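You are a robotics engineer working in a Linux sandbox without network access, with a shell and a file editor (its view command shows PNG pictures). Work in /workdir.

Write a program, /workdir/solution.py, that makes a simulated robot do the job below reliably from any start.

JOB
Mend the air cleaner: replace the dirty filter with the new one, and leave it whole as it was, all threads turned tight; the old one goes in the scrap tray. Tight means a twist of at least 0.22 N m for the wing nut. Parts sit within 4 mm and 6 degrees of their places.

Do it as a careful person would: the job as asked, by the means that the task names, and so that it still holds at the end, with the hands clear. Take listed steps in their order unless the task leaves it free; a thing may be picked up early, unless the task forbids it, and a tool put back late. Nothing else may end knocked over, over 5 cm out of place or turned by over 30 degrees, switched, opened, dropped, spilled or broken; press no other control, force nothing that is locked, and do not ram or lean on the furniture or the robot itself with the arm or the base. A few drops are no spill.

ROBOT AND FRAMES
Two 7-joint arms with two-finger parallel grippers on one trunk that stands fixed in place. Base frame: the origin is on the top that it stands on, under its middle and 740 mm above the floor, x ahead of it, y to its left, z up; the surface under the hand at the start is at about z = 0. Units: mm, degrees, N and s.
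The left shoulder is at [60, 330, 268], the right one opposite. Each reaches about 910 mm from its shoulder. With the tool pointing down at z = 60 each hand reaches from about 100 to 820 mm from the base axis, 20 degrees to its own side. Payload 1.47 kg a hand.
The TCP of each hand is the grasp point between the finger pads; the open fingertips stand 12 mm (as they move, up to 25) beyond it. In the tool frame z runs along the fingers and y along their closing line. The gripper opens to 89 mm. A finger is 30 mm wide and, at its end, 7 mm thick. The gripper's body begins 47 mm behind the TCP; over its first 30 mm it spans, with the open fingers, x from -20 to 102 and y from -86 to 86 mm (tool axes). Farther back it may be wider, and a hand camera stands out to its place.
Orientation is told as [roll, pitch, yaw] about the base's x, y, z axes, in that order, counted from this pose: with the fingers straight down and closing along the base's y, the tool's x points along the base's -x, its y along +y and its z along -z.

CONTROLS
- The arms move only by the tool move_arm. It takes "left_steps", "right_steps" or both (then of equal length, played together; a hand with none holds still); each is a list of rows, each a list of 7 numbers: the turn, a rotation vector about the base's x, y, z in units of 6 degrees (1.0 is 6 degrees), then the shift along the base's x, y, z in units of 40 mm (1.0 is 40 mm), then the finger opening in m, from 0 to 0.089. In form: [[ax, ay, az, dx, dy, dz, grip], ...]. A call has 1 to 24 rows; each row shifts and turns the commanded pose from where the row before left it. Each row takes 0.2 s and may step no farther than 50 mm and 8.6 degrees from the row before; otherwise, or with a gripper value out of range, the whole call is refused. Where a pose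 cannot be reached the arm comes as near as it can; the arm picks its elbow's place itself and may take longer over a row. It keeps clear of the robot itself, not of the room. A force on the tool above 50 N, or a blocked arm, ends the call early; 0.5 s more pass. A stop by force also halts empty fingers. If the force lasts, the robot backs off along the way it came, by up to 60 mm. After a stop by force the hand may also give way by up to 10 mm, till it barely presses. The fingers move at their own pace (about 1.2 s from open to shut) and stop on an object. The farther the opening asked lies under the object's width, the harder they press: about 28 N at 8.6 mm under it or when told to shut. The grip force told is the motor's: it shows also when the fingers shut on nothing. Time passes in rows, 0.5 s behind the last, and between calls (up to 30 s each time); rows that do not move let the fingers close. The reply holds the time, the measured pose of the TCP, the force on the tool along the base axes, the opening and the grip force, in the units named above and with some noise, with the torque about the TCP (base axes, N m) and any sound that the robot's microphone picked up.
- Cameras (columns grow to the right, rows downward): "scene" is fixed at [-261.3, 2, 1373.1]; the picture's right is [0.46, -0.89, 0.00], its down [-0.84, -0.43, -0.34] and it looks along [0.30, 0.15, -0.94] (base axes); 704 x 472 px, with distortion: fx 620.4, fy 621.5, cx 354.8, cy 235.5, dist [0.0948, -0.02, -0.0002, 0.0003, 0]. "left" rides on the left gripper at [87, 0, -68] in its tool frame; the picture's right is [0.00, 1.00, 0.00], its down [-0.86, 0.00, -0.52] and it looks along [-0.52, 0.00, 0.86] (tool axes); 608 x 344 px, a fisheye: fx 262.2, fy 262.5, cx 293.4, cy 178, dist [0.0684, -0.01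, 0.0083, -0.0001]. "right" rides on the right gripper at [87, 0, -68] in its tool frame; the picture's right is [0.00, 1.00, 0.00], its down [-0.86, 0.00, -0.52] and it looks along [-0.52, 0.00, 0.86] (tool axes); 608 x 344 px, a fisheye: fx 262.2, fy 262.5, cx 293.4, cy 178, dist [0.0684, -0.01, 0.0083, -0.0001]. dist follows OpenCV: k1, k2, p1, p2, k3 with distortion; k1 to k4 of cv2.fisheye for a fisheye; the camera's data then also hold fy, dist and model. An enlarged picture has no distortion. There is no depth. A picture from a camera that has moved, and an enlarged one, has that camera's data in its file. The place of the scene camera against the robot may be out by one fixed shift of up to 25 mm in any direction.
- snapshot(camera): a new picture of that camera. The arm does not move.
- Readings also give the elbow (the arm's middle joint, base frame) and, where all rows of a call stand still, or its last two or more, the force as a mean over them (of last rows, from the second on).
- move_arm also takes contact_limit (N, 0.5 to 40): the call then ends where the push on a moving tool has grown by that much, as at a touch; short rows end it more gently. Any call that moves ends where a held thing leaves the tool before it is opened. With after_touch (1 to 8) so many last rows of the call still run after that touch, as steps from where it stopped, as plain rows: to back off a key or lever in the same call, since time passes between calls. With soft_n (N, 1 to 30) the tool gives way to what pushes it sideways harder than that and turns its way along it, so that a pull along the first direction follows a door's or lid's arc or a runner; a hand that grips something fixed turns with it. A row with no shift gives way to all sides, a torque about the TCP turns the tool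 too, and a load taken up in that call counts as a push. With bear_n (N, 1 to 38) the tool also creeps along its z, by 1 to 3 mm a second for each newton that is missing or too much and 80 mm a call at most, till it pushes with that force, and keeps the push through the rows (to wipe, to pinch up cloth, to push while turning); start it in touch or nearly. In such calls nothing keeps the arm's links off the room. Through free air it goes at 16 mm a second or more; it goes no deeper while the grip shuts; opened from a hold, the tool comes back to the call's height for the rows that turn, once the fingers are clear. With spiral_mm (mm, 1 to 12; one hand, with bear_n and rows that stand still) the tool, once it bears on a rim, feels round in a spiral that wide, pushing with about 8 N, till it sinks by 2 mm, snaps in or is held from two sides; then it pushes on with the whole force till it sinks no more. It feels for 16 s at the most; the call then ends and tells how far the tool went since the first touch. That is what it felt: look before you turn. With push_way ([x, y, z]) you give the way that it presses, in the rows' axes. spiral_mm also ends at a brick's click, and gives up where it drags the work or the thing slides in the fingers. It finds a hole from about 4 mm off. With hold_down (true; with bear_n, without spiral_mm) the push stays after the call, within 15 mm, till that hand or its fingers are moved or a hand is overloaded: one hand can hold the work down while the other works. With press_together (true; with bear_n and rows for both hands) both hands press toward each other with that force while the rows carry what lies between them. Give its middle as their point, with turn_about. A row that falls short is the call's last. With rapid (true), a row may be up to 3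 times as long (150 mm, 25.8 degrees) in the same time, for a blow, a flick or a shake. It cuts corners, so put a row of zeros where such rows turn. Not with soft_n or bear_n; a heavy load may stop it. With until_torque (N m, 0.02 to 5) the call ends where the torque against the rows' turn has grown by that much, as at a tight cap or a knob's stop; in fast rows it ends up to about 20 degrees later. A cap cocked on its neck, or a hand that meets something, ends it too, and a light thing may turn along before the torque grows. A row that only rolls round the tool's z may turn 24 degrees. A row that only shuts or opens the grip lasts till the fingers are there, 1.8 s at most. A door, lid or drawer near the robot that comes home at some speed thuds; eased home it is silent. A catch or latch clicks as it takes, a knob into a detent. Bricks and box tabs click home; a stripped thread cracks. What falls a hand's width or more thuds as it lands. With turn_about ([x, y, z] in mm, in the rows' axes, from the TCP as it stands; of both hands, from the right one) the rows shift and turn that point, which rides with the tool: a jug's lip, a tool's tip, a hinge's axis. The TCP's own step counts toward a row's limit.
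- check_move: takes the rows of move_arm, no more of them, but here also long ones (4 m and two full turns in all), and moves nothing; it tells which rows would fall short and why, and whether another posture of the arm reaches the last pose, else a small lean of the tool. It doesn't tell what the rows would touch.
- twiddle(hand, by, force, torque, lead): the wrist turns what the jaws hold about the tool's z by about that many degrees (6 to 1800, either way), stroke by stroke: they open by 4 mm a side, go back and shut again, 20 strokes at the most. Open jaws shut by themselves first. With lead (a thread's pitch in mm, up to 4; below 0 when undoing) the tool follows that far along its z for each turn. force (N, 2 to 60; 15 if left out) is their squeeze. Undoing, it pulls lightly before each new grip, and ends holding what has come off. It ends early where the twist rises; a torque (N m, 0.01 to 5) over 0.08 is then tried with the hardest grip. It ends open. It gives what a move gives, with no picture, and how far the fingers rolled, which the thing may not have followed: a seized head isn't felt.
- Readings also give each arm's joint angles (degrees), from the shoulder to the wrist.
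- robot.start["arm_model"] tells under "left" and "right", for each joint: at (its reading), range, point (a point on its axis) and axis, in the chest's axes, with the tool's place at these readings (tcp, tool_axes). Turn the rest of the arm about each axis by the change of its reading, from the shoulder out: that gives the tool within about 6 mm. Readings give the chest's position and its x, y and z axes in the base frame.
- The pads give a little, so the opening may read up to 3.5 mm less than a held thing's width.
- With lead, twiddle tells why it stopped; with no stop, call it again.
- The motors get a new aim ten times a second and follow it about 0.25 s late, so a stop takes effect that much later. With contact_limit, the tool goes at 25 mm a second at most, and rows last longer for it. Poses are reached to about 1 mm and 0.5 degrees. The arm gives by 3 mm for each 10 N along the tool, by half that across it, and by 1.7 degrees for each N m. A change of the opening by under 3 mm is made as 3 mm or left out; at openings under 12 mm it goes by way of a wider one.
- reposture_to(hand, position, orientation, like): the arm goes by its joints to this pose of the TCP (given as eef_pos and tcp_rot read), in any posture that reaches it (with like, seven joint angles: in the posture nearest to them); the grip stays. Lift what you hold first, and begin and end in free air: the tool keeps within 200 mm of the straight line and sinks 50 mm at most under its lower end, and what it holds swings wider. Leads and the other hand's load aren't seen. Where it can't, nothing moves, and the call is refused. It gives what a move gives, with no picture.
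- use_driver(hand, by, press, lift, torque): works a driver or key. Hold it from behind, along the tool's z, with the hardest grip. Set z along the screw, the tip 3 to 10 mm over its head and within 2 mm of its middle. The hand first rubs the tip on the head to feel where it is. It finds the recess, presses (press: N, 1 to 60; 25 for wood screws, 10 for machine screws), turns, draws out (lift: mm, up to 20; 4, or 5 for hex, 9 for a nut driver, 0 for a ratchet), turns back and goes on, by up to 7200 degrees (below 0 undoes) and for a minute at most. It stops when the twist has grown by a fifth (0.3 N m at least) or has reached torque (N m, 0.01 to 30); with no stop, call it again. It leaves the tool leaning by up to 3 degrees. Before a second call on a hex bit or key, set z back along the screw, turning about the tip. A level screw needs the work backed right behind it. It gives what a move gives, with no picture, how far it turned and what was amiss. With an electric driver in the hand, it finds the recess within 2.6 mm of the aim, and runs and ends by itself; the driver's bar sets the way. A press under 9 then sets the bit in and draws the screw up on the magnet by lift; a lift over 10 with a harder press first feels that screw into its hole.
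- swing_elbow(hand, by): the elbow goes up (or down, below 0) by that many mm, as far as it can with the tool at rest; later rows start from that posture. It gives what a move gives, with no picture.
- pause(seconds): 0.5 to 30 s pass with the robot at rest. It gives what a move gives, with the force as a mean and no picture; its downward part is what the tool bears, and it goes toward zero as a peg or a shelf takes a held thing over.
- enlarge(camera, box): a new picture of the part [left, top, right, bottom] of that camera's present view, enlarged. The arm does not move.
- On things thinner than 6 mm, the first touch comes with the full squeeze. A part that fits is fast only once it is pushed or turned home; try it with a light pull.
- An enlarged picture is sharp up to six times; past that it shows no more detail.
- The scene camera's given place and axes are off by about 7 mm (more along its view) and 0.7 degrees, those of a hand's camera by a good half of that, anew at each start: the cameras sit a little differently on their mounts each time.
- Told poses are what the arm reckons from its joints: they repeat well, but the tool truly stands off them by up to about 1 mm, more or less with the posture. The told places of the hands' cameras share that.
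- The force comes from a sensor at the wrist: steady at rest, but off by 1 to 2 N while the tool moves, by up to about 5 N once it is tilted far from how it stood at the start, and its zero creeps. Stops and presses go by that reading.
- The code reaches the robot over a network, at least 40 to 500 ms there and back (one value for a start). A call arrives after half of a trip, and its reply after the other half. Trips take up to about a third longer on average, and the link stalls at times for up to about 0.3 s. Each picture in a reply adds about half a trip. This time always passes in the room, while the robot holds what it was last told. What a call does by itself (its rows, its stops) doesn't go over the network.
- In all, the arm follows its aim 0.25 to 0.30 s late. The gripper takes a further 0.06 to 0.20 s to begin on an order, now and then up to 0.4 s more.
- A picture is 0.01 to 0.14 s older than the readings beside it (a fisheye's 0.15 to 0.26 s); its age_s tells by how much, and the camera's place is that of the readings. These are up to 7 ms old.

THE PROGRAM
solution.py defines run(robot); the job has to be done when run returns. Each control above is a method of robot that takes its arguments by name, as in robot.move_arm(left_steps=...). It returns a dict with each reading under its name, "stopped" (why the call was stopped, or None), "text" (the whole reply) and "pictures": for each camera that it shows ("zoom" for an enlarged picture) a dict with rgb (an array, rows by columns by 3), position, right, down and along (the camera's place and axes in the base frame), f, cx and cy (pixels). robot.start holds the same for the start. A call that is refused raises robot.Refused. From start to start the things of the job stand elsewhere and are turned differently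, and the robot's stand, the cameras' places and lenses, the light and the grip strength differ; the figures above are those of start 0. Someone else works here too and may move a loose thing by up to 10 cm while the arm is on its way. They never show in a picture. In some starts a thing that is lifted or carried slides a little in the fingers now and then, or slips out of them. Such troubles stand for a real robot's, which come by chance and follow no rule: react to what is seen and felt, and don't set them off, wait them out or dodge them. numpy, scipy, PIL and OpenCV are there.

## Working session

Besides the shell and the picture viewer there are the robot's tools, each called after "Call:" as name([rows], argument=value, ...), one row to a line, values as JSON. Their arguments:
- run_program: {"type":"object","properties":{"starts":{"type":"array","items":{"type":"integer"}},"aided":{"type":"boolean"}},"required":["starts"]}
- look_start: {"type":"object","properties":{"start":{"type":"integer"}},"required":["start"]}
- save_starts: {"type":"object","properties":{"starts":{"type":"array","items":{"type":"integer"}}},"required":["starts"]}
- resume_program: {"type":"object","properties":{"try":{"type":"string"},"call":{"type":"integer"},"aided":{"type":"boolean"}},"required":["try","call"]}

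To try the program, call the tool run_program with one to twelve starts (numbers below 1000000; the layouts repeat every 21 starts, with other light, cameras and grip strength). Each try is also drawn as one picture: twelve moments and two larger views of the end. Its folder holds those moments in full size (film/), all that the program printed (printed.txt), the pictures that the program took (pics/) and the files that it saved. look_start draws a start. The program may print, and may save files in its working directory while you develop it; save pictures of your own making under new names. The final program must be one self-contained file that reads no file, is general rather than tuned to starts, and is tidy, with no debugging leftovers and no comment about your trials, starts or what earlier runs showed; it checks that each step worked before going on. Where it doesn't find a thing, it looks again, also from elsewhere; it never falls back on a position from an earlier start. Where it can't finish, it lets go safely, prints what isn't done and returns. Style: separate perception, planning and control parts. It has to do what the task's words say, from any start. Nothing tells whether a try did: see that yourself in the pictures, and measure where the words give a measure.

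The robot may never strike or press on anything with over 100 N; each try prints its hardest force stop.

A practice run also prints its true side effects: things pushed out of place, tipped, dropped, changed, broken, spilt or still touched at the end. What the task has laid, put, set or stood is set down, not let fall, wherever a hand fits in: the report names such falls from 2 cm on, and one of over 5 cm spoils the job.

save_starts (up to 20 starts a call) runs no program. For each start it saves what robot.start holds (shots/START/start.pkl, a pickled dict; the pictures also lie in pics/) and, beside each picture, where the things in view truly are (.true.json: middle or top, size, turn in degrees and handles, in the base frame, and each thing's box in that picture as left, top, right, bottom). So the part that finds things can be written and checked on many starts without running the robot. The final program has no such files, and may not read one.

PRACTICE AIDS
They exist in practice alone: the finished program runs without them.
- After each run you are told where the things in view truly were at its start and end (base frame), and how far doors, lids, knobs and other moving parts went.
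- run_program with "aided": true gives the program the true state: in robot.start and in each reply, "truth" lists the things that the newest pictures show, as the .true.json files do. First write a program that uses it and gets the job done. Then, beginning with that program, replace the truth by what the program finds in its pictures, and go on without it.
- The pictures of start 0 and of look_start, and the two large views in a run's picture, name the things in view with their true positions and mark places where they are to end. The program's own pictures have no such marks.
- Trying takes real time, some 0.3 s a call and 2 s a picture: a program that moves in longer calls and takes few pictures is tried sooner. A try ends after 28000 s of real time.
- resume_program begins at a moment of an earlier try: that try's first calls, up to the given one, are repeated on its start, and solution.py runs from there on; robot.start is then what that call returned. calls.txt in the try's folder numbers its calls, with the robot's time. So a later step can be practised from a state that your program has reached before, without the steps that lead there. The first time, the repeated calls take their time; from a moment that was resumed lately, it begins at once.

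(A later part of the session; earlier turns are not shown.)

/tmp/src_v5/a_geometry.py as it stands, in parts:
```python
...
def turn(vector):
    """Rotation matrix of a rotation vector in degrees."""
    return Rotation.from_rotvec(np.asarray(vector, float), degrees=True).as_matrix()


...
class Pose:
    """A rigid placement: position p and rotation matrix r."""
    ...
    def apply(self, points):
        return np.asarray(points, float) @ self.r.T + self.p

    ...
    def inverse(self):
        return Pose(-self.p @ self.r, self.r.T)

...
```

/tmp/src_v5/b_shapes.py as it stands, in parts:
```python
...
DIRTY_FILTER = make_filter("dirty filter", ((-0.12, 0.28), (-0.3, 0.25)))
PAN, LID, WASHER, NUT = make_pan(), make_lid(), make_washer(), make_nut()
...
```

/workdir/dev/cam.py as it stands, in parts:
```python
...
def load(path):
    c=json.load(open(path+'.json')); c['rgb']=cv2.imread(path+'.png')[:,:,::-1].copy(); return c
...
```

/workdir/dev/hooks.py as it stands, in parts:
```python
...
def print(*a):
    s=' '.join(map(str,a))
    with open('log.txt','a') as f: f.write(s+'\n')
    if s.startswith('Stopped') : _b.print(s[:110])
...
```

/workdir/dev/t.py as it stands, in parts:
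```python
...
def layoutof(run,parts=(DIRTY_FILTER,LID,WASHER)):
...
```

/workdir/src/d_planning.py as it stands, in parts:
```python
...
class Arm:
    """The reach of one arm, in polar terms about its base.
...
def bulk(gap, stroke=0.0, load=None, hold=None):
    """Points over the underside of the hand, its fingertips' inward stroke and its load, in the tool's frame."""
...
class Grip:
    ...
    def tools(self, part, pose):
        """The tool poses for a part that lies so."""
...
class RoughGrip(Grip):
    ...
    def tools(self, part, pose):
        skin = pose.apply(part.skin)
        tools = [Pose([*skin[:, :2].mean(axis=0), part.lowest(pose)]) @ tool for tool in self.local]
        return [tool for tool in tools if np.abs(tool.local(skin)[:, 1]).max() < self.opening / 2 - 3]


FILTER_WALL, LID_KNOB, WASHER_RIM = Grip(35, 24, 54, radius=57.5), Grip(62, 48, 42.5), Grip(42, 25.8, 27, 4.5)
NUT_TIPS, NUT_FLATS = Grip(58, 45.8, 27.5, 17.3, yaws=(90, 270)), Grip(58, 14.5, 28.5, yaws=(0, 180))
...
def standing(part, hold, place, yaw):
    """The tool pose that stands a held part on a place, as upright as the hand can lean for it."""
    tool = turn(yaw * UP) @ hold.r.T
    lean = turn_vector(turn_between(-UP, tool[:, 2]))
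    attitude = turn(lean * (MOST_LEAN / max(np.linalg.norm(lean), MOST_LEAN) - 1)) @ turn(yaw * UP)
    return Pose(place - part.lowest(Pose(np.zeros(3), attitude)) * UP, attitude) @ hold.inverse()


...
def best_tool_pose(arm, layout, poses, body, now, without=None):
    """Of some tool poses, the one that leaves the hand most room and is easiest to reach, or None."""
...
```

```bash
cd /workdir; cat src/g_job.py
```

```text
# ======================================================================================
# Control: the job
# ======================================================================================

class Job:
    """The steps of the filter change, each checked before the next begins."""

    TRIES, MOST_BUMPS = 16, 3
    THREAD_PITCH = 1.0
    STROKE = (-80.0, 100.0)  # twists of the hand between which the nut is turned
    TIGHT = 0.45             # N m, well above the 0.22 that the nut must take

    def __init__(self, robot):
        link = Link(robot)
        left, right = Hand(link, "left"), Hand(link, "right")
        self.layout = Layout([left.arm.base, right.arm.base, link.readings["chest position"]])
        self.left = Worker(left, self.layout, (-50, 100), rest_azimuth=140)
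        self.right = Worker(right, self.layout, (-5, 90), rest_azimuth=5)
        self.parking, self.failed_grips = None, 0

    def steps(self):
        """Each step's name, the hand that does it and an attempt that tells whether it is done."""
        left, right = self.left, self.right
        return [("draw the left hand back", left, left.withdraw),
                ("find the things", right, self.survey),
                ("take off the wing nut", right, lambda: self.park(NUT)),
                ("take off the washer", right, lambda: self.park(WASHER)),
                ("take off the lid", right, lambda: self.park(LID)),
                ("put the dirty filter in the scrap tray", right, self.scrap_filter),
                ("make room for the left hand", right, right.withdraw),
                ("find the new filter", left, self.find_new_filter),
                ("put the new filter in", left, lambda: self.seat(left, NEW_FILTER, 5)),
                ("take the left hand away", left, left.withdraw),
                ("see that the new filter is seated", right, lambda: self.seat(right, NEW_FILTER)),
                ("put the lid back", right, lambda: self.seat(right, LID)),
                ("put the washer back", right, lambda: self.seat(right, WASHER)),
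                ("screw the wing nut tight", right, self.fit_nut),
                ("see that the air cleaner is whole", right, self.inspect),
                ("take the right hand away", right, right.withdraw)]

    def persist(self, worker, attempt):
        """Repeat an attempt until it reports success."""
        trouble, bumps = None, 0
        for _ in range(self.TRIES):
            try:
                if trouble:
                    worker.recover()
                trouble = None
                if attempt():
                    return
            except Setback as setback:
                trouble, bumps = str(setback), bumps + isinstance(setback, Bump)
                if bumps >= self.MOST_BUMPS:
                    break
                print(f"  {trouble}; trying again")
        raise Failure(trouble or "a part would not stay as it was put")

    # ---- finding the things

    def survey(self):
        """Look round from high up, and from further places as long as something is missing."""
        right, views = self.right, []
        for lookout in ((50, 426), (20, 400), (70, 380)):
            right.hand.move(right.hand.aim.at_height(Worker.HIGH))
            for twist in (130, 40, -50, -135):
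                right.travel(right.arm.pose(*lookout, Worker.HIGH, twist))
                views.append(right.hand.look())
            right.hand.camera.learn_table_colour(views)
            if self.find_cleaner(views) and self.find_surroundings(views):
                return True
        if not self.parking or TRAY not in self.layout.things:
            raise Failure("the air cleaner, the scrap tray or room for the parts was not seen")
        return True

    def find_cleaner(self, views):
        """The lid tells where the whole cleaner stands, and serves to correct the camera."""
        things = self.layout.things
        for sighting in [] if PAN in things else survey_for(LID, views, SEAT[LID], 5)[:2]:
            if self.right.calibrate(LID, sighting.pose.at_height(SEAT[LID])):
                things[PAN] = things[LID].at_height(0)
                things.update({part: upright(self.layout.seat(part)) for part in (DIRTY_FILTER, WASHER, NUT)})
                break
        return PAN in things

    def find_surroundings(self, views):
        """Note the other things and the bare table, and choose where the parts are to wait."""
        layout = self.layout
        for view in views:
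            layout.note_bare(view)
        for shape, step, yaws in ((NEW_FILTER, 5, [0]), (TRAY, 9, range(0, 90, 6)), (LEAFLET, 13, range(-40, 41, 5))):
            for sighting in [] if shape in layout.things else survey_for(shape, views, 0, step, yaws)[:1]:
                layout.things[shape] = sighting.pose
        self.parking = choose_parking(self.right.arm, layout, layout.things[PAN].p, (LID, NUT, WASHER))
        return self.parking and TRAY in layout.things and LEAFLET in layout.things

    def find_new_filter(self):
        """Find the new filter with the left camera, and correct that camera on it."""
        left = self.left
        left.swing_to(45, 90)
        left.hand.camera.learn_table_colour([left.hand.look()])
        return left.calibrate(NEW_FILTER, upright(left.find(NEW_FILTER).p).at_height(0))

    # ---- moving the parts

    def take(self, worker, part):
        """Pick up a part that has just been found; a small one roughly, where the proper grip will not do."""
        on_stud, grips = self.layout.on_stud(self.layout.things[part]), [PROPER_GRIP[part]]
        if part.small and not on_stud:
            grips = grips + ROUGH_GRIPS if self.failed_grips % 3 < 2 else ROUGH_GRIPS
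        self.failed_grips += 1
        if part is NUT and on_stud:
            self.unscrew()
        else:
            worker.grasp(part, next((grip for grip in grips if worker.plan_grasp(part, grip)), grips[0]))
        worker.lift(part)
        self.failed_grips = 0

    def bring(self, worker, part, place, slack):
        """Tell whether a part stands level within slack mm of a place; if not, put it there."""
        if worker.hand.load is None:
            pose = worker.find(part)
            if apart(pose.p, place) < slack and abs(pose.p[2] - place[2]) < 2.5 and pose.tilt < 4:
                return True
            self.take(worker, part)
        if part.small and not worker.hand.holds_squarely:
            worker.lay_aside(self.parking[LID])
        else:
            worker.set_down(place)
        return False

    def park(self, part):
        return self.bring(self.right, part, self.parking[part], 40)

    def seat(self, worker, part, slack=2.5):
        return self.bring(worker, part, self.layout.seat(part), slack)

    def scrap_filter(self):
        """If the filter could not be set down, it goes back so that the tray can be looked at afresh."""
        right = self.right
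        if right.hand.load is not None:
            right.set_down(self.layout.seat(DIRTY_FILTER))
        return self.bring(right, DIRTY_FILTER, right.find(TRAY, to_grip=False).at_height(TRAY_FLOOR).p, 25)

    def inspect(self):
        """Lid and nut lie level at their heights only if everything under them is in place."""
        for part, slack in ((LID, 2.5), (NUT, 3.5)):
            pose = self.right.find(part, to_grip=part is NUT)
            if np.linalg.norm(pose.p - self.layout.seat(part)) > slack or pose.tilt > 4:
                raise Setback(f"the {part.name} does not sit as it should")
        return True

    # ---- the wing nut

    def grip_on_stud(self, grip, twists):
        """Take the nut that has just been found on the stud; gives its pose in the tool's frame."""
        things, hand = self.layout.things, self.right.hand
        things[NUT] = upright(things[PAN].p + max(things[NUT].p[2], SEAT[NUT]) * UP, things[NUT].yaw)
        self.right.grasp(NUT, grip, twists)
        hand.ease()
        return hand.pose.inverse() @ things[NUT]

    def regrip(self, half_turn):
        """Open, turn back by half a turn and take the wing tips again, following the thread's rise."""
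        hand = self.right.hand
        hand.let_go()
        hand.roll(-half_turn)
        upright_again = 0.5 * turn_vector(turn_between(hand.pose.axis, -UP))
        hand.play([np.r_[UP * self.THREAD_PITCH * half_turn / 360, upright_again]])
        self.right.shut(NUT, NUT_TIPS)

    def thread_holds(self):
        """Pull lightly at the gripped nut, a little more each time, until it either resists or rises."""
        hand = self.right.hand
        slack, rest, height = hand.GIVE[2] * hand.push()[2], hand.aim, hand.pose.p[2]
        for pull in (2.6, 4.0, 5.5):
            hand.follow([rest.raised(slack + pull)])
            holds = hand.push()[2] < -2
            if holds or hand.pose.p[2] > height + 1.5:
                break
        hand.follow([rest])
        return holds

    def unscrew(self):
        """Undo the nut that has just been found on the stud, and keep it in the fingers."""
        right, hand, (low, high) = self.right, self.right.hand, self.STROKE
        if self.layout.things[NUT].p[2] < SEAT[NUT] + 3:
            self.grip_on_stud(NUT_FLATS, (-115, 65))
            hand.roll(80, rate=6)
            right.release()
            right.find(NUT, twists=self.STROKE)
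        hold = self.grip_on_stud(NUT_TIPS, self.STROKE)
        for _ in range(40):
            hand.roll(high - hand.twist, rate=18)
            self.layout.things[NUT] = hand.pose @ hold
            if not NUT_TIPS.fits(hand.gap):
                raise Setback("the fingers slipped off the wings")
            if not self.thread_holds():
                return
            self.regrip(high - low)
        raise Setback("the wing nut does not come off")

    def start_thread(self):
        """Press the gripped nut lightly on the stud and turn it until the thread has taken."""
        hand, (low, high) = self.right.hand, self.STROKE
        for _ in range(5):
            if self.thread_holds():
                return
            if hand.twist < low + 20:
                self.regrip(low - high)
            hand.stand(6, bear_n=5, soft_n=1)
            hand.roll(low - hand.twist, rate=15, bear_n=5, soft_n=1)
            hand.ease()
        raise Setback("the thread does not take")

    def spin_down(self, hold):
        """Run the gripped nut down until it meets the washer, and let go."""
        hand, (low, high) = self.right.hand, self.STROKE
        for _ in range(40):
            if hand.twist < low + 20:
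                self.regrip(low - high)
                hand.ease()
            met = hand.roll(low - hand.twist, rate=15, until_torque=0.12)
            self.layout.things[NUT] = hand.pose @ hold
            if met or not NUT_TIPS.fits(hand.gap):
                break
        self.right.release()

    def tighten(self):
        """Turn the nut by its flats; tells whether it then withstands the torque of a tight nut."""
        hand = self.right.hand
        self.grip_on_stud(NUT_FLATS, (-30, 150))
        for _ in range(30):
            if hand.roll(-18, rate=1.5, until_torque=self.TIGHT):
                hand.roll(-1)
            hand.stand()
            torque = hand.reading("wrist_torque")[2]
            if torque >= self.TIGHT or hand.twist < -130:
                break
        hand.roll(4)
        self.right.release()
        print(f"  the wing nut takes {torque:.2f} N m")
        return torque >= self.TIGHT

    def put_nut_on(self):
        """Start the nut on the stud; one that is not held squarely is stood on the table for a new grip."""
        right, hand, high = self.right, self.right.hand, self.STROKE[1]
        if hand.holds_squarely:
            tool = right.carry(self.layout.seat(NUT), twists=(high - 10, high + 1))
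        if not hand.holds_squarely:
            right.lay_aside(self.parking[LID])
            return
        right.lower(tool)
        hold, self.layout.things[NUT] = hand.hold, hand.load_pose
        self.start_thread()
        self.layout.things[NUT] = hand.pose @ hold
        right.release()

    def fit_nut(self):
        """Take the nut one stage on, from the table to the stud or from there to tight; tells if it is tight."""
        right = self.right
        if right.hand.load is None and self.layout.on_stud(right.find(NUT)):
            hold = self.grip_on_stud(NUT_TIPS, self.STROKE)
            self.start_thread()
            self.spin_down(hold)
            return self.layout.on_stud(right.find(NUT)) and self.tighten()
        if right.hand.load is None:
            self.take(right, NUT)
        self.put_nut_on()
        return False

    # ---- giving up

    def let_go_safely(self):
        """Set down whatever is still held where it is, and raise the hands."""
        for worker in (self.left, self.right):
            hand = worker.hand
            with suppress(Setback):
                if hand.load is not None:
                    hand.feel(hand.aim.at_height(15), step=3)
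            with suppress(Setback):
                if hand.opening == 0:
                    worker.release()
                hand.move(hand.aim.at_height(max(hand.aim.p[2], Worker.SEARCH_HEIGHT)), step=15)


def run(robot):
    job = Job(robot)
    steps = job.steps()
    for number, (name, worker, attempt) in enumerate(steps):
        try:
            job.persist(worker, attempt)
        except Exception as reason:  # whatever ends the job, the hands must let go safely
            job.let_go_safely()
            print(f"Stopped: {reason}. Not done: " + "; ".join(step[0] for step in steps[number:]) + ".")
            return
        print(f"Done: {name}.")
```

```bash
cd /workdir; cat src/e_control.py src/a_geometry.py
```

```text
# ======================================================================================
# Control: one hand
# ======================================================================================

class Setback(Exception):
    """A step went wrong in a way that another try may mend."""


class OutOfReach(Setback):
    """The arm touched nothing, but could not get to a pose."""


class Bump(Setback):
    """The arm met something where free air was expected."""


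class Failure(Exception):
    """The job cannot be finished."""


class Link:
    """The robot's controls and its latest readings."""

    def __init__(self, robot):
        self.robot, self.readings = robot, dict(robot.start)

    def call(self, control, **arguments):
        try:
            reply = getattr(self.robot, control)(**arguments)
        except self.robot.Refused as reason:
            raise Setback(f"the robot refused {control}: {reason}") from reason
        self.readings.update(reply)
        return reply


class Hand:
    """An arm with its gripper and camera.

    aim is the pose last commanded, load the part in the fingers, grip the way it was taken
    and hold its pose in the tool's frame.
    """

    ROWS_PER_CALL, POSES_PER_LEG, WIDEST = 24, 7, 89.0
    GIVE = np.array([0.15, 0.15, 0.3])  # mm that the arm yields for each N

    def __init__(self, link, side):
        self.link, self.side = link, side
        self.arm = Arm(link.readings, side)
        self.camera = Camera(link.readings["pictures"][side], self.pose)
        self.aim, self.opening = self.pose, min(self.gap, self.WIDEST)
        self.load = self.grip = self.hold = None
        self.idle_force = np.zeros(3)

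    def reading(self, name):
        return self.link.readings[f"{self.side}_{name}"]

    @property
    def pose(self):
        turned_by = Rotation.from_euler("xyz", self.reading("tcp_rot"), degrees=True).as_matrix()
        return Pose(self.reading("eef_pos"), turned_by @ FINGERS_DOWN)

    @property
    def gap(self):
        return self.reading("finger_gap")

    @property
    def twist(self):
        return self.arm.polar(self.aim)[Arm.TWIST]

    @property
    def body(self):
        return bulk(self.gap, load=self.load, hold=self.hold)

    @property
    def load_pose(self):
        return self.pose @ self.hold

    @property
    def holds_squarely(self):
        return self.grip is PROPER_GRIP[self.load] and self.hold.tilt > 174

    def play(self, steps, **options):
        """Run steps of (shift, turn), one to a row; tells whether the robot ended them early."""
        for first in range(0, len(steps), self.ROWS_PER_CALL):
            batch = np.array(steps[first:first + self.ROWS_PER_CALL], float)
            rows = np.column_stack([batch[:, 3:] / 6, batch[:, :3] / 40, np.full(len(batch), self.opening / 1000)])
            stopped = self.link.call("move_arm", **{f"{self.side}_steps": rows.tolist()}, **options)["stopped"]
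            for step in batch:
                self.aim = self.aim.nudged(step)
            if stopped and "contact_limit" in options:
                way = batch[0, :3] / np.linalg.norm(batch[0, :3])
                self.aim = Pose(self.aim.p + way * (way @ (self.pose.p - self.aim.p)), self.aim.r)
            elif stopped or "bear_n" in options:
                self.aim = self.pose
            if self.load is not None and (self.gap < self.grip.gap - 12 or "left the tool" in str(stopped)):
                raise Setback(f"the {self.load.name} left the fingers")
            if stopped:
                return True
        return False

    def follow(self, poses, step=35.0, **options):
        """Go through some poses in rows of at most step mm; tells whether the robot ended them early."""
        steps, start = [], self.aim
        for goal in poses:
            change = np.r_[goal.p - start.p, turn_vector(goal.r @ start.r.T)]
            rows = max(np.linalg.norm(change[:3]) / step, np.linalg.norm(change[3:]) / 8)
            if np.abs(change).max() > 0.05:
                steps += [change / np.ceil(rows)] * int(np.ceil(rows))
                start = goal
        return self.play(steps, **options)

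    def move(self, *poses, step=35.0):
        """Go through some poses in free air."""
        stopped = self.follow(poses, step)
        astray = self.aim.inverse() @ self.pose
        if np.linalg.norm(astray.p) > 1.0 or np.linalg.norm(turn_vector(astray.r)) > 0.8:
            self.aim = self.pose
        if stopped:
            raise Bump(f"the {self.side} hand was stopped on its way")
        if np.linalg.norm(self.pose.p - poses[-1].p) > 6:
            raise OutOfReach(f"the {self.side} hand did not get where it was sent")

    def cruise(self, route, step):
        """Follow a long route in legs, so that the elbow cannot drift far out into the room."""
        *legs, last = (route[first:first + self.POSES_PER_LEG] for first in range(0, len(route), self.POSES_PER_LEG))
        for leg in legs:
            with suppress(OutOfReach):
                self.move(*leg, step=step)
            self.raise_elbow()
        self.move(*last, step=step)
        self.straighten()

    def feel(self, goal, step=1.5, force=3.0):
        """Go slowly toward a pose; tells whether a touch ended the way."""
        return self.follow([goal], step, contact_limit=force)

    def settle(self, goal):
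        """Come down to a pose from just above, steering out what the joints' friction leaves."""
        self.move(goal.raised(9), step=15)
        for gain in (0, 0.5, 0.5):
            self.play([np.r_[gain * (goal.p - self.pose.p)[:2], -3, 0, 0, 0]])

    def roll(self, angle, rate=22.5, **options):
        """Turn about the fingers' direction, anticlockwise from above for a positive angle."""
        rows = max(int(np.ceil(abs(angle) / rate)), 1)
        return self.play([np.r_[0, 0, 0, -self.aim.axis * angle / rows]] * rows, **options)

    def stand(self, rows=3, **options):
        return self.play([np.zeros(6)] * rows, **options)

    def push(self):
        """The mean force on the resting tool, counted from what it bore in free air."""
        self.stand()
        return np.array(self.reading("contact_force")) - self.idle_force

    def ease(self):
        """Give way to what pushes the tool until hardly any force is left."""
        for _ in range(3):
            force = self.push()
            if np.linalg.norm(force) < 1.5:
                break
            self.play([np.r_[force * self.GIVE, 0, 0, 0]])

    def set_opening(self, opening):
        if abs(opening - self.opening) > 1:
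            self.opening = opening
            self.stand(1)

    def let_go(self):
        self.load = self.hold = None
        self.set_opening(self.grip.opening)

    def raise_elbow(self):
        """Swing the elbow back up if it has sunk to one side of the arm."""
        wrist = self.pose.apply(-200 * UP)
        if abs((self.reading("elbow") - self.arm.base) @ toward(heading(wrist - self.arm.base) + 90)) > 55:
            self.link.call("swing_elbow", hand=self.side, by=300)

    def straighten(self, slack=35.0):
        """Unwind a swivelled upper arm, in hops short enough for the tool to stay near its place."""
        self.raise_elbow()
        for _ in range(8):
            swivel = self.reading("joint angles")[2]
            if abs(swivel) < slack:
                return
            slack, pose = 12.0, self.aim
            like = self.arm.posture(pose, swivel - np.clip(swivel, -25, 25))
            angles = Rotation.from_matrix(pose.r @ FINGERS_DOWN).as_euler("xyz", degrees=True)
            try:
                stopped = self.link.call("reposture_to", hand=self.side, position=pose.p.tolist(),
                                         orientation=angles.tolist(), like=like.tolist())["stopped"]
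            except Setback:
                return
            if stopped:
                self.aim = self.pose
                raise Bump(f"the {self.side} arm was stopped as it straightened")

    def look(self, point=None, half=None):
        """A view from the hand's camera, enlarged round a point if one is given."""
        self.link.call("pause", seconds=0.5)
        self.idle_force = np.array(self.reading("contact_force"))
        box = None if point is None else self.camera.box_around(point, half, self.pose)
        if box is None:
            picture = self.link.call("snapshot", camera=self.side)["pictures"][self.side]
        else:
            picture = self.link.call("enlarge", camera=self.side, box=box)["pictures"]["zoom"]
        return View(picture, self.camera, self.pose, self.gap)


"""Change the filter of an air cleaner with a two-armed robot.

The right hand undoes the wing nut, lays nut, washer and lid on the table and puts the
dirty filter in the scrap tray.  The left hand seats the new filter.  The right hand then
rebuilds the cleaner and tightens the nut.  Every part is found with the hand cameras just
before it is taken, watched while it is carried and measured again once it is let go.

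Units are mm, degrees, N and N m; places are in the robot's base frame.
"""
import itertools
from contextlib import suppress

import cv2
import numpy as np
from scipy.optimize import least_squares
from scipy.spatial.transform import Rotation

# ======================================================================================
# Geometry
# ======================================================================================

UP = np.array([0.0, 0.0, 1.0])
FINGERS_DOWN = np.diag([-1.0, 1.0, -1.0])


def turn(vector):
    """Rotation matrix of a rotation vector in degrees."""
    return Rotation.from_rotvec(np.asarray(vector, float), degrees=True).as_matrix()


def turn_vector(matrix):
    return Rotation.from_matrix(matrix).as_rotvec(degrees=True)


def turn_between(a, b):
    """The shortest rotation that takes unit vector a to unit vector b."""
    axis = np.cross(a, b)
    sine = np.linalg.norm(axis)
    return turn(axis / max(sine, 1e-9) * np.degrees(np.arctan2(sine, a @ b)))


def wrap(angle, period=360.0):
    return (angle + period / 2) % period - period / 2


def heading(vector):
    return np.degrees(np.arctan2(vector[1], vector[0]))


def toward(angle):
    return np.array([np.cos(np.radians(angle)), np.sin(np.radians(angle)), 0.0])


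def apart(a, b):
    """Distance between two places as seen from above."""
    return float(np.hypot(a[0] - b[0], a[1] - b[1]))


class Pose:
    """A rigid placement: position p and rotation matrix r."""

    def __init__(self, p, r=np.eye(3)):
        self.p, self.r = np.array(p, float), np.array(r, float)

    def __matmul__(self, other):
        return Pose(self.apply(other.p), self.r @ other.r)

    def apply(self, points):
        return np.asarray(points, float) @ self.r.T + self.p

    def local(self, points):
        return (np.asarray(points, float) - self.p) @ self.r

    def inverse(self):
        return Pose(-self.p @ self.r, self.r.T)

    def nudged(self, step):
        """Shifted by step[:3] and turned about its own origin by step[3:]."""
        return Pose(self.p + step[:3], turn(step[3:]) @ self.r)

    def raised(self, height):
        return Pose(self.p + height * UP, self.r)

    def at_height(self, z):
        return self.raised(z - self.p[2])

    @property
    def axis(self):
        return self.r[:, 2]

    @property
    def yaw(self):
        """The heading of x once the tilt is taken out."""
        return heading(turn_between(self.axis, UP) @ self.r[:, 0])

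    @property
    def tilt(self):
        return float(np.degrees(np.arccos(np.clip(self.r[2, 2], -1, 1))))


def upright(place, yaw=0.0):
    return Pose(place, turn(yaw * UP))


def tool_down(place, yaw):
    return Pose(place, turn(yaw * UP) @ FINGERS_DOWN)
```

```bash
cd /workdir; cat /tmp/s8.py; cat dev/dt.sh dev/ds.sh dev/lg.sh dev/mk.sh; cat dev/hooks.py; cat src/b_shapes.py
```

```text
exec(open('/workdir/dev/t.py').read())
st=pickle.load(open('/workdir/shots/10/start.pkl','rb')); arm=Arm(st,'right'); L=layoutof('042_start14')
now=arm.pose(50,450,200,0)
def plan(part,pose):
    L.things[part]=pose; t0=time.time()
    for i,g in enumerate([PROPER_GRIP[part]]+ROUGH_GRIPS):
        ps=g.tools(part,pose); t=best_tool_pose(arm,L,ps,g.body,now,part) if ps else None
        if t is not None: break
    L.things.pop(part)
    print(part.name,pose.p,round(pose.tilt),'->',None if t is None else (i-1,divmod(i-1,4),t.p.round(1),round(arm.polar(t)[3])),round(time.time()-t0,1))
plan(NUT,upright([330.5,-23,0],107))
for x in (560,570,580,595): plan(NUT,upright([x,-247,0],5)); plan(WASHER,upright([x,-247,0]))
#!/bin/bash
# dt.sh PART n seed
cd /workdir; (cat dev/x2.py; echo "def run(robot): _droptest(robot,$1,$2,$3)") > dev/x3.py; dev/mk.sh dev dev/x3.py
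#!/bin/bash
# ds.sh RUN : summary of a drop test
cd /workdir; for d in runs/$1_*; do s=$(basename $d); echo "== $s"; dev/lg.sh $s "DROP|LANDED|RECOVERED|trying again|Stopped" 0 0 120 | grep -v '^--' | grep -v -E "injected|DROP|RECOVERED" | sed 's/; trying again//' | uniq -c | sed -E 's/^ +1 //; s/^ +//' | tr '\n' ';' | sed 's/LANDED/\nL/g; s/\.0//g'; echo; done
#!/bin/bash
# lg.sh RUN_START pattern before after
grep -v "aim-pose" /workdir/runs/$1/log.txt | grep -B${3:-0} -A${4:-0} -E "$2" | sed -E 's/ q\[[^]]*\]//; s/\([0-9.]+s\)//; s/  +/ /g; s/the commanded pose is now the measured one//; s/contact_limit/cl/; s/examine/ex/' | cut -c1-${5:-200}
#!/bin/bash
cd /workdir; cat src/*.py > solution.py; [ "$1" = final ] || cat dev/hooks.py >> solution.py; [ -n "$2" ] && cat $2 >> solution.py; python3 -c "import solution" && wc -l solution.py


# ---------------- development hooks (not part of the final program)
import time as _time, functools as _ft
np.set_printoptions(precision=1,suppress=True,linewidth=200)
_Q=[]; _N=[0]; _TRUTH={}
import builtins as _b
def print(*a):
    s=' '.join(map(str,a))
    with open('log.txt','a') as f: f.write(s+'\n')
    if s.startswith('Stopped') : _b.print(s[:110])
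_TN={'new filter':'new filter','dirty filter':'dirty filter','lid':'air cleaner lid','washer':'sealing washer','wing nut':'wing nut','scrap tray':'scrap tray','leaflet':'air cleaner leaflet'}
_call=Link.call
def _logged(self,control,**a):
    _N[0]+=1
    r=_call(self,control,**a)
    t=r.get('truth')
    if t is not None:
        _TRUTH.clear(); _TRUTH.update({x['name']:x for x in (t['things'] if isinstance(t,dict) else t)})
    if control in('move_arm','reposture_to','swing_elbow'):
        h=a.get('hand') or ('left' if 'left_steps' in a else 'right')
        extra=' | '.join(l for l in r['text'].split('\n') if l and not l.startswith(('left_','right_','chest','clock','right joints')))
        extra=extra.split('| ',1)[1] if '| ' in extra else '' if 'joints allow' in extra else extra
        opts={k:v for k,v in a.items() if k in('contact_limit','bear_n','spiral_mm','until_torque')}
        print(f"      #{_N[0]} {h[0]} {'REPOS' if control[0]=='r' else 'SWING' if control[0]=='s' else len(a[h+'_steps'])} {opts or ''} p{r[h+'_eef_pos']} r{r[h+'_tcp_rot']} F{r[h+'_contact_force']} T{r[h+'_wrist_torque'][2]} g{r[h+'_finger_gap']} q{np.round(r[h+'_joint angles']).astype(int).tolist()} E{np.round(r[h+'_elbow']).astype(int).tolist()} {'' if control[0]=='s' and not r['stopped'] else extra[:200]} {'STOP='+repr(r['stopped']) if r['stopped'] else ''}")
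    return r
Link.call=_logged
_play=Hand.play
def _play2(self,steps,**o):
    r=_play(self,steps,**o); print('      #   aim-pose',(self.aim.p-self.pose.p).round(1).tolist()); return r
Hand.play=_play2
def _tr(shape):
    t=_TRUTH.get(_TN.get(shape.name))
    return '' if t is None else f"  TRUE {t['centre']} z{t.get('foot_top_z')} tilt {t.get('tilt')} yaw {t.get('yaw')}"
def _d(s): return f'{s.pose.p.round(2)} tilt {s.pose.tilt:.1f} yaw {heading(s.pose.r[:,0]):.0f} q {s.quality:.2f}'
def _wrapv(name):
    f=globals()[name]
    def g(shape,*a,**k):
        t=_time.process_time(); _Q.append(name); s=f(shape,*a,**k); _Q.pop()
        if 'survey_for' in _Q: return s
        txt=_d(s) if isinstance(s,Sighting) else ' / '.join(_d(x) for x in (s[:2] if name=='sweep' else s[:1]+[y for y in s if apart(y.pose.p,s[0].pose.p)>20][:1]))
        print(f'   @{_N[0]} {name} {shape.name}: {txt} ({_time.process_time()-t:.1f}s){_tr(shape)}'); return s
    globals()[name]=g
for _n in('examine','examine_held','sweep','survey_for'): _wrapv(_n)
_cal=Camera.calibrate
def _cal2(self,shape,guess,views):
    _Q.append('survey_for'); p=_cal(self,shape,guess,views); _Q.pop(); print('   calib',None if p is None else p.p.round(2).tolist(),self.correction.p,turn_vector(self.correction.r).round(2).tolist(),'colour',self.table_colour.round(2).tolist(),[(fit(shape,p,v,LEVEL).pose.p-p.p).round(1).tolist() for v in views] if p else ''); return p
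Camera.calibrate=_cal2
_cp=choose_parking
def choose_parking(*a):
    r=_cp(*a); print('   far corner',a[1].far_corner,'parking',r and {k.name:v[:2].tolist() for k,v in r.items()}); return r
# ======================================================================================
# Perception: what the things look like
# ======================================================================================

class Shape:
    """A thing in its own frame, with the origin under its middle.

    lines are its sharp edges, skin is a cloud of points over its surface, and solid tells
    which points it hides.  colour bounds log(red/green) and log(green/blue) at the patch
    points, counted from the table's colour so that the light and the camera's cast drop
    out.  period is the turn after which it looks the same, or None if it is round.  falls
    lists the ways it may lie after a fall, each as a tilt about x and a roll about its own z.
    """

    def __init__(self, name, lines, skin, solid=None, patch=None, colour=None, period=None, falls=()):
        self.name, self.skin, self.solid = name, skin, solid
        self.patch, self.colour, self.period = patch, colour, period
        self.attitudes = [turn(yaw * UP) for yaw in np.arange(0, period or 15, 15)]
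        for tilt, roll in falls:
            count = 24 if period else int(24 * np.sin(np.radians(tilt))) + 1
            self.attitudes += [turn(yaw * UP) @ turn([tilt, 0, 0]) @ turn(roll * UP)
                               for yaw in np.arange(0, 360, 360 / count)]
        spacing = sum(length_along(line)[-1] for line in lines) / 600
        points, ahead = (np.vstack([spread(line, spacing, 24, lead) for line in lines]) for lead in (0.01, 0.02))
        self.points, self.tangents = points, (ahead - points) / 0.01
        self.radius = float(np.hypot(points[:, 0], points[:, 1]).max())
        self.height = float(points[:, 2].max())
        self.small = self.radius < 30

    def middle(self, pose):
        return pose.apply(UP * self.height / 2)

    def lowest(self, pose):
        return pose.apply(self.skin)[:, 2].min()


def length_along(line):
    return np.r_[0, np.cumsum(np.linalg.norm(np.diff(line, axis=0), axis=1))]


def spread(line, spacing, least=2, lead=0.0):
    """Points at even steps along a polyline."""
    along = length_along(line)
    marks = np.linspace(0, along[-1], max(int(along[-1] / spacing), least), endpoint=False) + lead
    return np.column_stack([np.interp(marks, along, column) for column in np.transpose(line)])


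def ring(radius, z, count=180):
    angles = np.linspace(0, 2 * np.pi, count + 1)
    return np.column_stack([radius * np.cos(angles), radius * np.sin(angles), np.full(count + 1, z)])


def grid(half, step, first=(1, 0, 0), second=(0, 1, 0)):
    """Points that fill a square, or a box of half sizes (a, b), spanned by two directions."""
    a, b = (np.arange(-(size // step), size // step + 1) * step for size in np.broadcast_to(half, 2))
    return (a[:, None, None] * np.asarray(first, float) + b[:, None] * np.asarray(second, float)).reshape(-1, 3)


def region(polygon, per_mm=5):
    """A test of whether points (a, b) lie in a polygon of the positive quadrant."""
    corners = np.round(np.array(polygon) * per_mm).astype(np.int32) + 1
    mask = np.zeros(corners.max(axis=0)[::-1] + 2, np.uint8)
    mask = cv2.erode(cv2.fillPoly(mask, [corners], 1), np.ones((3, 3), np.uint8)) > 0

    def inside(a, b):
        rows = np.clip(b * per_mm + 1.5, 0, mask.shape[0] - 1).astype(int)
        return mask[rows, np.clip(a * per_mm + 1.5, 0, mask.shape[1] - 1).astype(int)]
    return inside


def lathe(profile):
    """The skin and the solid of a body turned from a closed profile of (radius, height)."""
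    inside = region(profile)
    circles = [*profile, *spread([*profile, profile[0]], 4)]
    skin = np.vstack([ring(radius, z, int(1.6 * radius) + 4) for radius, z in circles])
    return skin, lambda p: inside(np.hypot(p[..., 0], p[..., 1]), p[..., 2])


def make_pan():
    profile = [(0, 0), (0, STUD_TOP), (3, STUD_TOP), (3, 25), (42.5, 25), (42.5, 15), (92.5, 15), (92.5, 59),
               (95.5, 59), (95.5, 0)]
    return Shape("pan", [ring(92.5, 59), ring(95.5, 59)], *lathe(profile))


def make_filter(name, colour):
    rings = [ring(r, z) for r, z in ((70, 50), (47.5, 50), (70, 46), (47.5, 46), (70, 0))]
    return Shape(name, rings, *lathe([(47.5, 0), (70, 0), (70, 50), (47.5, 50)]), ring(59, 50, 16), colour,
                 falls=[(tilt, 0) for tilt in range(11, 60, 11)])


def make_lid():
    edges = [(4, 31), (22, 31), (24, 29), (77.2, 14), (96.8, 13), (99.8, 9.5), (99.8, 0)]
    profile = edges[:3] + [(24, 13), (96.8, 13), (99.8, 9.5), (99.8, 0), (4, 0)]
    return Shape("lid", [ring(r, z) for r, z in edges], *lathe(profile), ring(60, 14, 16),
                 ((-0.5, -0.1), (-0.7, -0.18)), falls=[(tilt, 0) for tilt in range(9, 50, 9)])


def make_washer():
    edges = [(3.5, 7.4), (5, 9), (13.75, 8.7), (13.9, 0)]
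    profile = [(3.5, 0), (3.5, 7.4), (5, 9), (13.5, 9), (13.9, 8.4), (13.9, 0)]
    return Shape("washer", [ring(r, z) for r, z in edges], *lathe(profile), ring(9.5, 9, 8),
                 ((0.3, 2.0), (-0.2, 0.5)), falls=[(25, 0), (50, 0), (90, 0)])


def make_nut():
    """The wings stand along x."""
    wing = np.array([(7.6, 2.7), (12, 3.4), (22.2, 11.9), (22.7, 13), (22.75, 21.6), (21, 23.8),
                     (15.2, 23.9), (6, 11.8)])
    lines = [ring(3.3, 12), ring(7.5, 12), ring(7.8, 0.3)]
    for side in (-1, 1):
        lines += [np.column_stack([side * wing[:, 0], np.full(len(wing), y), wing[:, 1]]) for y in (-1.9, 1.9)]
    in_wing, (_, in_hub) = region(wing), lathe([(3.35, 0), (7.7, 0), (7.5, 12), (3.35, 12)])

    def solid(p):
        return in_hub(p) | (np.abs(p[..., 1]) < 1.8) & in_wing(np.abs(p[..., 0]), p[..., 2])
    return Shape("wing nut", lines, np.vstack([spread(line, 2) for line in lines]), solid, period=180,
                 falls=[(90, 0), (113, 0), (33, 90)])


def make_tray():
    corner = ring(15, 40, 40)
    rim = np.vstack([corner[10 * k:10 * k + 11] + toward(45 + 90 * k) * 90 * np.sqrt(2) for k in range(4)])
    outline = np.vstack([rim, rim[:1]])
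    skin = np.vstack([spread(outline, 3), spread(outline * [0.96, 0.96, 1], 3), grid(96, 4) + TRAY_FLOOR * UP])
    return Shape("scrap tray", [outline], skin, None, rim[::3] * [0.88, 0.88, 0.6],
                 ((0.25, 2.0), (-0.6, 0.0)), period=90)


def make_leaflet():
    """A card folded like a roof; the printed side looks along -x."""
    face = np.array([(-96, -210, 0), (-96, 210, 0), (53, 210, 263), (53, -210, 263), (-96, -210, 0)], float)
    skin = grid((96, 212), 4)
    skin[:, 2] = np.interp(skin[:, 0], [-96, 53, 96], [0, 263, 0])
    border = [(149 * k - 96, y, 263 * k) for k in (0.05, 0.35, 0.65) for y in (-195, -100, 0, 100, 195)]
    return Shape("leaflet", [face], skin, None, np.array(border), ((-0.4, -0.05), (-0.6, -0.12)), period=360)


STUD_TOP = 105.0
TRAY_FLOOR = 4.0
NEW_FILTER = make_filter("new filter", ((0.3, 2.0), (0.1, 3.0)))
DIRTY_FILTER = make_filter("dirty filter", ((-0.12, 0.28), (-0.3, 0.25)))
PAN, LID, WASHER, NUT = make_pan(), make_lid(), make_washer(), make_nut()
TRAY, LEAFLET = make_tray(), make_leaflet()

# Height of each part's underside in the whole cleaner.
SEAT = {NEW_FILTER: 15.0, DIRTY_FILTER: 15.0, LID: 55.2, WASHER: 86.0, NUT: 94.9}
```

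```bash
cd /workdir; dev/lg.sh 043_start5 "no room to set" 14 0 260 | head -40; dev/lg.sh 043_start5 "far corner" 0 0; dev/lg.sh 043_start19 "no room to set" 10 0 260 | head -14;  dev/lg.sh 043_start19 "far corner" 0 0; cat dev/t.py
```

```text
 (injected); trying again
 #443 r 3 p[192.5, 165.7, 191.9] r[-0.2, -0.1, -115.5] F[-0.5, 0.2, 0.5] T0.02 g0.0 E[89, -231, 547] 
 #444 r 3 p[192.7, 165.4, 231.4] r[-0.2, 0.0, -115.5] F[-0.6, 0.1, 0.4] T0.02 g0.0 E[86, -241, 551] 
 #445 r 2 p[193.2, 164.7, 231.2] r[-0.2, -0.1, -104.9] F[-0.5, 0.2, 0.7] T0.01 g0.0 E[87, -241, 551] 
LANDED ([193.0, 167.0, 81.0], 135, -81.0, [68.0, 94.0])
 @447 sweep washer: [190. 166.9 78.8] tilt 46.1 yaw 94 q 0.84 TRUE [193.0, 167.0, 81.0] z[68.0, 94.0] tilt 135 yaw -81.0
 #448 r 6 p[181.0, 108.2, 172.4] r[-0.1, -0.2, -140.6] F[-0.6, 0.1, 0.7] T0.02 g0.0 E[76, -275, 560] 
 #449 r 7 p[198.3, 168.8, 143.7] r[0.0, 0.0, -175.8] F[-0.7, 0.2, 0.6] T0.03 g0.0 E[92, -211, 539] 
 #450 r 1 p[197.9, 168.7, 143.3] r[0.0, 0.0, -175.8] F[-0.5, 0.1, 0.5] T0.02 g41.7 E[91, -211, 539] 
 @452 ex washer: [191.3 166.5 79.4] tilt 43.1 yaw 92 q 0.77 TRUE [193.0, 167.0, 81.0] z[68.0, 94.0] tilt 135 yaw -81.0
 #453 r 2 p[198.0, 166.0, 124.5] r[0.2, 0.0, -178.1] F[-0.5, 0.1, 0.6] T0.02 g41.7 E[93, -205, 536] 
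 #454 r 11 {'cl': 4} p[197.4, 167.0, 99.1] r[-0.3, 0.1, -178.0] F[-0.5, 0.1, 0.6] T0.03 g41.7 E[96, -195, 531] 
 #455 r 1 p[198.0, 167.4, 99.1] r[-0.3, 0.1, -178.0] F[-0.2, 0.2, 0.8] T0.02 g26.1 E[96, -194, 531] 
 #456 r 6 {'cl': 12} p[197.5, 167.7, 121.8] r[-0.4, 0.1, -178.0] F[-0.4, 0.2, 0.4] T0.02 g26.1 E[94, -204, 536] 
 there is no room to set down the washer; trying again
 #457 r 3 p[197.5, 167.6, 121.5] r[-0.3, 0.1, -178.0] F[-0.6, 0.2, 0.3] T0.02 g26.1 E[94, -204, 536] 
 #458 r 2 p[197.6, 167.2, 141.2] r[-0.3, 0.1, -178.0] F[-0.7, 0.1, 0.4] T0.03 g26.1 E[92, -212, 540] 
 there is no room to set down the washer; trying again
 #459 r 3 p[197.5, 167.1, 141.2] r[-0.3, 0.1, -178.0] F[-0.7, 0.2, 0.4] T0.02 g26.1 E[92, -212, 540] 
 #460 r 2 p[197.3, 167.3, 161.3] r[-0.3, 0.1, -178.0] F[-0.5, 0.0, 0.5] T0.02 g26.1 E[90, -220, 543] 
 there is no room to set down the washer; trying again
 #461 r 3 p[197.4, 167.6, 161.7] r[-0.3, 0.1, -178.0] F[-0.6, 0.0, 0.4] T0.02 g26.1 E[90, -220, 543] 
 #462 r 2 p[197.3, 167.1, 181.4] r[-0.3, 0.1, -178.0] F[-0.6, 0.1, 0.3] T0.02 g26.1 E[88, -226, 546] 
 there is no room to set down the washer; trying again
 #463 r 3 p[197.3, 167.1, 181.5] r[-0.3, 0.1, -178.0] F[-0.6, 0.3, 0.4] T0.02 g26.1 E[88, -226, 546] 
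 #464 r 2 p[197.5, 167.5, 201.9] r[-0.3, 0.1, -178.0] F[-0.5, 0.2, 0.4] T0.02 g25.2 E[87, -232, 548] 
 there is no room to set down the washer; trying again
 #465 r 3 p[197.5, 167.6, 201.6] r[-0.3, 0.1, -178.0] F[-0.8, 0.2, 0.5] T0.02 g25.2 E[87, -232, 548] 
 #466 r 2 p[197.4, 167.3, 221.0] r[-0.3, 0.1, -178.0] F[-0.6, -0.2, 0.4] T0.02 g25.2 E[86, -236, 549] 
 there is no room to set down the washer; trying again
 #467 r 3 p[197.5, 167.6, 221.3] r[-0.3, 0.1, -178.0] F[-0.5, -0.1, 0.4] T0.02 g25.2 E[86, -236, 549] 
 #468 r 2 p[197.4, 167.2, 241.5] r[-0.3, 0.1, -178.0] F[-0.6, -0.2, 0.2] T0.02 g25.2 E[85, -241, 551] 
 there is no room to set down the washer; trying again
 #469 r 3 p[197.4, 167.2, 241.5] r[-0.3, 0.1, -178.0] F[-0.5, 0.0, 0.4] T0.02 g25.2 E[85, -241, 551] 
 #470 r 2 p[197.4, 166.9, 261.6] r[-0.3, 0.1, -178.0] F[-0.7, 0.0, 0.5] T0.02 g25.2 E[84, -244, 552] 
 there is no room to set down the washer; trying again
 #471 r 3 p[197.5, 167.2, 261.5] r[-0.3, 0.1, -178.0] F[-0.7, -0.1, 0.3] T0.02 g25.2 E[84, -243, 552] 
 #472 r 2 p[197.6, 167.2, 281.2] r[-0.3, 0.1, -178.0] F[-0.5, 0.2, 0.3] T0.02 g25.2 E[84, -245, 552] 
 there is no room to set down the washer; trying again
 #473 r 3 p[197.5, 167.2, 281.6] r[-0.3, 0.1, -178.0] F[-0.4, 0.0, 0.4] T0.02 g25.2 E[84, -245, 552] 
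 far corner [620. 720.] parking {'lid': [390.0, -300.0], 'wing nut': [300.0, 60.0], 'washer': [300.0, 140.0]}
 @256 ex washer: [151.1 155.2 87.6] tilt 0.0 yaw -10 q 0.18 TRUE [165.0, 133.0, 77.0] z[68.0, 86.0] tilt 158 yaw -171.0
 #257 r 4 p[157.0, 170.2, 230.7] r[-0.2, 0.1, -51.2] F[0.1, 0.0, 0.1] T0.0 g42.0 E[81, -242, 552] 
 @259 sweep washer: [163.6 136.4 73.8] tilt 22.0 yaw 12 q 0.82 TRUE [165.0, 133.0, 77.0] z[68.0, 86.0] tilt 158 yaw -171.0
 #260 r 7 p[155.8, 97.5, 146.5] r[0.0, -0.2, -71.7] F[0.0, -0.1, 0.1] T0.0 g42.0 E[72, -277, 561] 
 #261 r 3 p[164.6, 132.3, 139.1] r[0.0, -0.2, -77.8] F[0.1, -0.1, 0.3] T0.0 g42.0 E[84, -244, 552] 
 @263 ex washer: [163.7 135.6 73.2] tilt 21.1 yaw 14 q 0.70 TRUE [165.0, 133.0, 77.0] z[68.0, 86.0] tilt 158 yaw -171.0
 #264 r 2 p[164.9, 131.2, 118.4] r[0.0, -0.1, -76.6] F[-0.1, -0.1, 0.2] T-0.01 g42.0 E[83, -235, 549] 
 #265 r 10 {'cl': 4} p[164.5, 132.2, 95.4] r[0.0, -0.1, -76.6] F[0.1, -0.2, 0.1] T-0.01 g42.0 E[86, -223, 544] 
 #266 r 1 p[164.5, 132.4, 95.7] r[0.1, 0.0, -76.6] F[0.3, -0.1, 0.3] T0.0 g25.2 E[86, -223, 544] 
 #267 r 7 {'cl': 12} p[164.3, 131.1, 121.6] r[0.0, 0.0, -76.6] F[-0.3, 0.0, -0.3] T-0.01 g25.2 E[83, -236, 550] 
 there is no room to set down the washer; trying again
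 #268 r 3 p[164.3, 131.2, 121.9] r[0.0, 0.0, -76.6] F[-0.1, -0.1, -0.2] T0.0 g25.2 E[83, -236, 550] 
 #269 r 2 p[164.0, 131.6, 141.3] r[0.0, -0.1, -76.6] F[0.0, -0.1, 0.0] T0.0 g25.2 E[81, -245, 553] 
 there is no room to set down the washer; trying again
 far corner [620. 730.] parking {'lid': [430.0, -280.0], 'wing nut': [310.0, 170.0], 'washer': [300.0, 60.0]}
# dev helpers on top of the sources
import glob,json,time,pickle,os,sys
for f in sorted(glob.glob('/workdir/src/*.py')): exec(compile(open(f).read(),f,'exec'))
np.set_printoptions(precision=2,suppress=True,linewidth=200)
MOUNT0=Pose([-2.28,-1.12,5.47],turn([-.26,-.23,.26]).T)
CAMTOOL=Pose([87,0,-68.],np.column_stack([[0,1.,0],[-.8557,0,-.5175],[-.5175,0,.8557]]))
def loadpic(path):
    c=json.load(open(path+'.json')); c['rgb']=cv2.imread(path+'.png')[:,:,::-1].copy(); return c
def runpic(run,n): return loadpic(glob.glob(f'/workdir/runs/{run}_*/pics/{n:03d}_*.png')[0][:-4])
def mkview(p,cam,gap=88.7):
    v=View(p,cam,None,gap); v.tool=v.told@CAMTOOL.inverse(); v.rgb=p['rgb']; return v
def draw(v,*pairs,text=''):
    im=np.clip(v.rgb[:,:,::-1]*(140/np.percentile(v.rgb,70)),0,255).astype(np.uint8).copy()
    for shape,pose in pairs:
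        pts,_=v.visible_edges(shape,pose)
        for u,w in v.project(pose.apply(pts[::2])):
            if abs(u)<3000 and abs(w)<3000: cv2.circle(im,(int(round(u*8)),int(round(w*8))),7,(0,255,0),-1,cv2.LINE_AA,3)
    cv2.putText(im,text,(4,22),0,.8,(0,255,255),2); return im
def sheet(ims,cols=4,w=400,name='v'):
    ims=[cv2.resize(i,(w,int(i.shape[0]*w/i.shape[1])),interpolation=cv2.INTER_AREA) for i in ims]; rows=[]
    for i in range(0,len(ims),cols):
        r=ims[i:i+cols]; H=max(x.shape[0] for x in r)
        rows.append(np.hstack([np.pad(x,((0,H-x.shape[0]),(0,0),(0,0))) for x in r]+[np.zeros((H,w,3),np.uint8)]*(cols-len(r))))
    cv2.imwrite(f'/workdir/dev/{name}.png',np.vstack(rows))
def newcam(corr=None,col=(.2,.35)):
    c=Camera(loadpic('/workdir/shots/0/pics/000_right'),tool_down([385.7,69.9,328],-.1)); c.correction=corr or c.correction; c.table_colour=np.array(col); return c
def desc(s): return f'{s.pose.p.round(2)} tilt {s.pose.tilt:.1f} yaw {heading(s.pose.r[:,0]):.1f} q {s.quality:.2f}'
import re
def camof(run,k=0):
    l=[x for x in open(f'/workdir/runs/{run}/log.txt') if 'calib' in x][k]
    m=re.search(r'\] \[([^\]]*)\] \[([^\]]*)\] colour \[([^\]]*)\]',l)
    p=np.array(m[1].split(),float); r=eval('['+m[2]+']'); c=eval('['+m[3]+']')
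    cam=newcam(Pose(p,turn(r)),c); cam.calibrated=True; return cam
def layoutof(run,parts=(DIRTY_FILTER,LID,WASHER)):
    L=Layout([[60,330,0],[60,-330,0],[0,0,268]]); L.far_corner=np.array([620.,720]); L.things[PAN]=upright([156.8,169.9,0])
    for p in parts: L.things[p]=upright(L.seat(p))
    for l in open(f'/workdir/runs/{run}/log.txt'):
        for sh in (NEW_FILTER,TRAY,LEAFLET):
            m=re.search(r'survey_for '+sh.name+r': \[([^\]]*)\] tilt \S+ yaw (\S+)',l)
            if m and sh not in L.things: L.things[sh]=upright(np.array(m[1].split(),float),float(m[2]))
    return L
```

```bash
cd /workdir; cat > /tmp/s9.py <<'E'
exec(open('/workdir/dev/t.py').read())
st=pickle.load(open('/workdir/shots/5/start.pkl','rb')); arm=Arm(st,'right'); L=layoutof('043_start5',(DIRTY_FILTER,LID))
now=arm.pose(50,450,200,0)
for part,grip in((WASHER,WASHER_RIM),(NUT,NUT_TIPS)):
  for tilt in (8,13,21,30,43,60,90):
    pose=Pose([190,166,79],turn([tilt,0,0])@turn([0,0,90 if part is NUT else 0])) if part is WASHER else Pose([190,166,79],turn([tilt,0,0]))
    ts=grip.tools(part,pose)
    hold=ts[0].inverse()@pose
    place=np.array([390.,-300,0])
    ps=[standing(part,hold,place,y) for y in range(0,360,10)]
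    pts=np.array([p.apply(grip.body) for p in ps])
    t=best_tool_pose(arm,L,ps,grip.body,now)
    b=ps[0].apply(bulk(grip.gap))
    print(part.name,tilt,'lowest of open body',pts[...,2].min().round(1),'shut',b[:,2].min().round(1),'tool tilt',round(ps[0].tilt),None if t is None else t.p)
E
python3 /tmp/s9.py; grep -n "def fingertip_reach" -A6 src/*.py
```

```text
washer 8 lowest of open body 3.2 shut 2.1 tool tilt 180 [ 390. -300.   27.]
washer 13 lowest of open body -6.2 shut -5.5 tool tilt 167 None
washer 21 lowest of open body -11.1 shut -9.5 tool tilt 159 None
washer 30 lowest of open body -12.9 shut -11.5 tool tilt 150 None
washer 43 lowest of open body -13.2 shut -11.8 tool tilt 137 None
washer 60 lowest of open body -10.2 shut -9.5 tool tilt 120 None
washer 90 lowest of open body 1.1 shut 0.5 tool tilt 120 [ 391.74 -309.84   25.95]
wing nut 8 lowest of open body 5.8 shut 4.0 tool tilt 180 [ 390.  -300.    27.2]
wing nut 13 lowest of open body 9.2 shut 7.5 tool tilt 167 [ 390.38 -302.15   33.46]
wing nut 21 lowest of open body 8.0 shut 6.3 tool tilt 159 [ 390.62 -303.53   33.33]
wing nut 30 lowest of open body 7.0 shut 5.4 tool tilt 150 [ 390.91 -305.15   33.07]
wing nut 43 lowest of open body 6.5 shut 5.1 tool tilt 137 [ 391.35 -307.66   32.35]
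wing nut 60 lowest of open body 6.8 shut 5.9 tool tilt 120 [ 391.96 -311.11   30.52]
wing nut 90 lowest of open body 9.5 shut 8.5 tool tilt 120 [ 390.44 -302.47   33.15]
src/c_vision.py:5:def fingertip_reach(gap):
src/c_vision.py-6-    """How far the fingertips stand beyond the TCP at an opening."""
src/c_vision.py-7-    return float(np.interp(gap, [0, 20, 40, 60, 89], [24.3, 25.2, 24.1, 21.1, 12.0]))
src/c_vision.py-8-
src/c_vision.py-9-
src/c_vision.py-10-class Lens:
src/c_vision.py-11-    """The mapping from a camera's own frame to a picture's pixels."""
```

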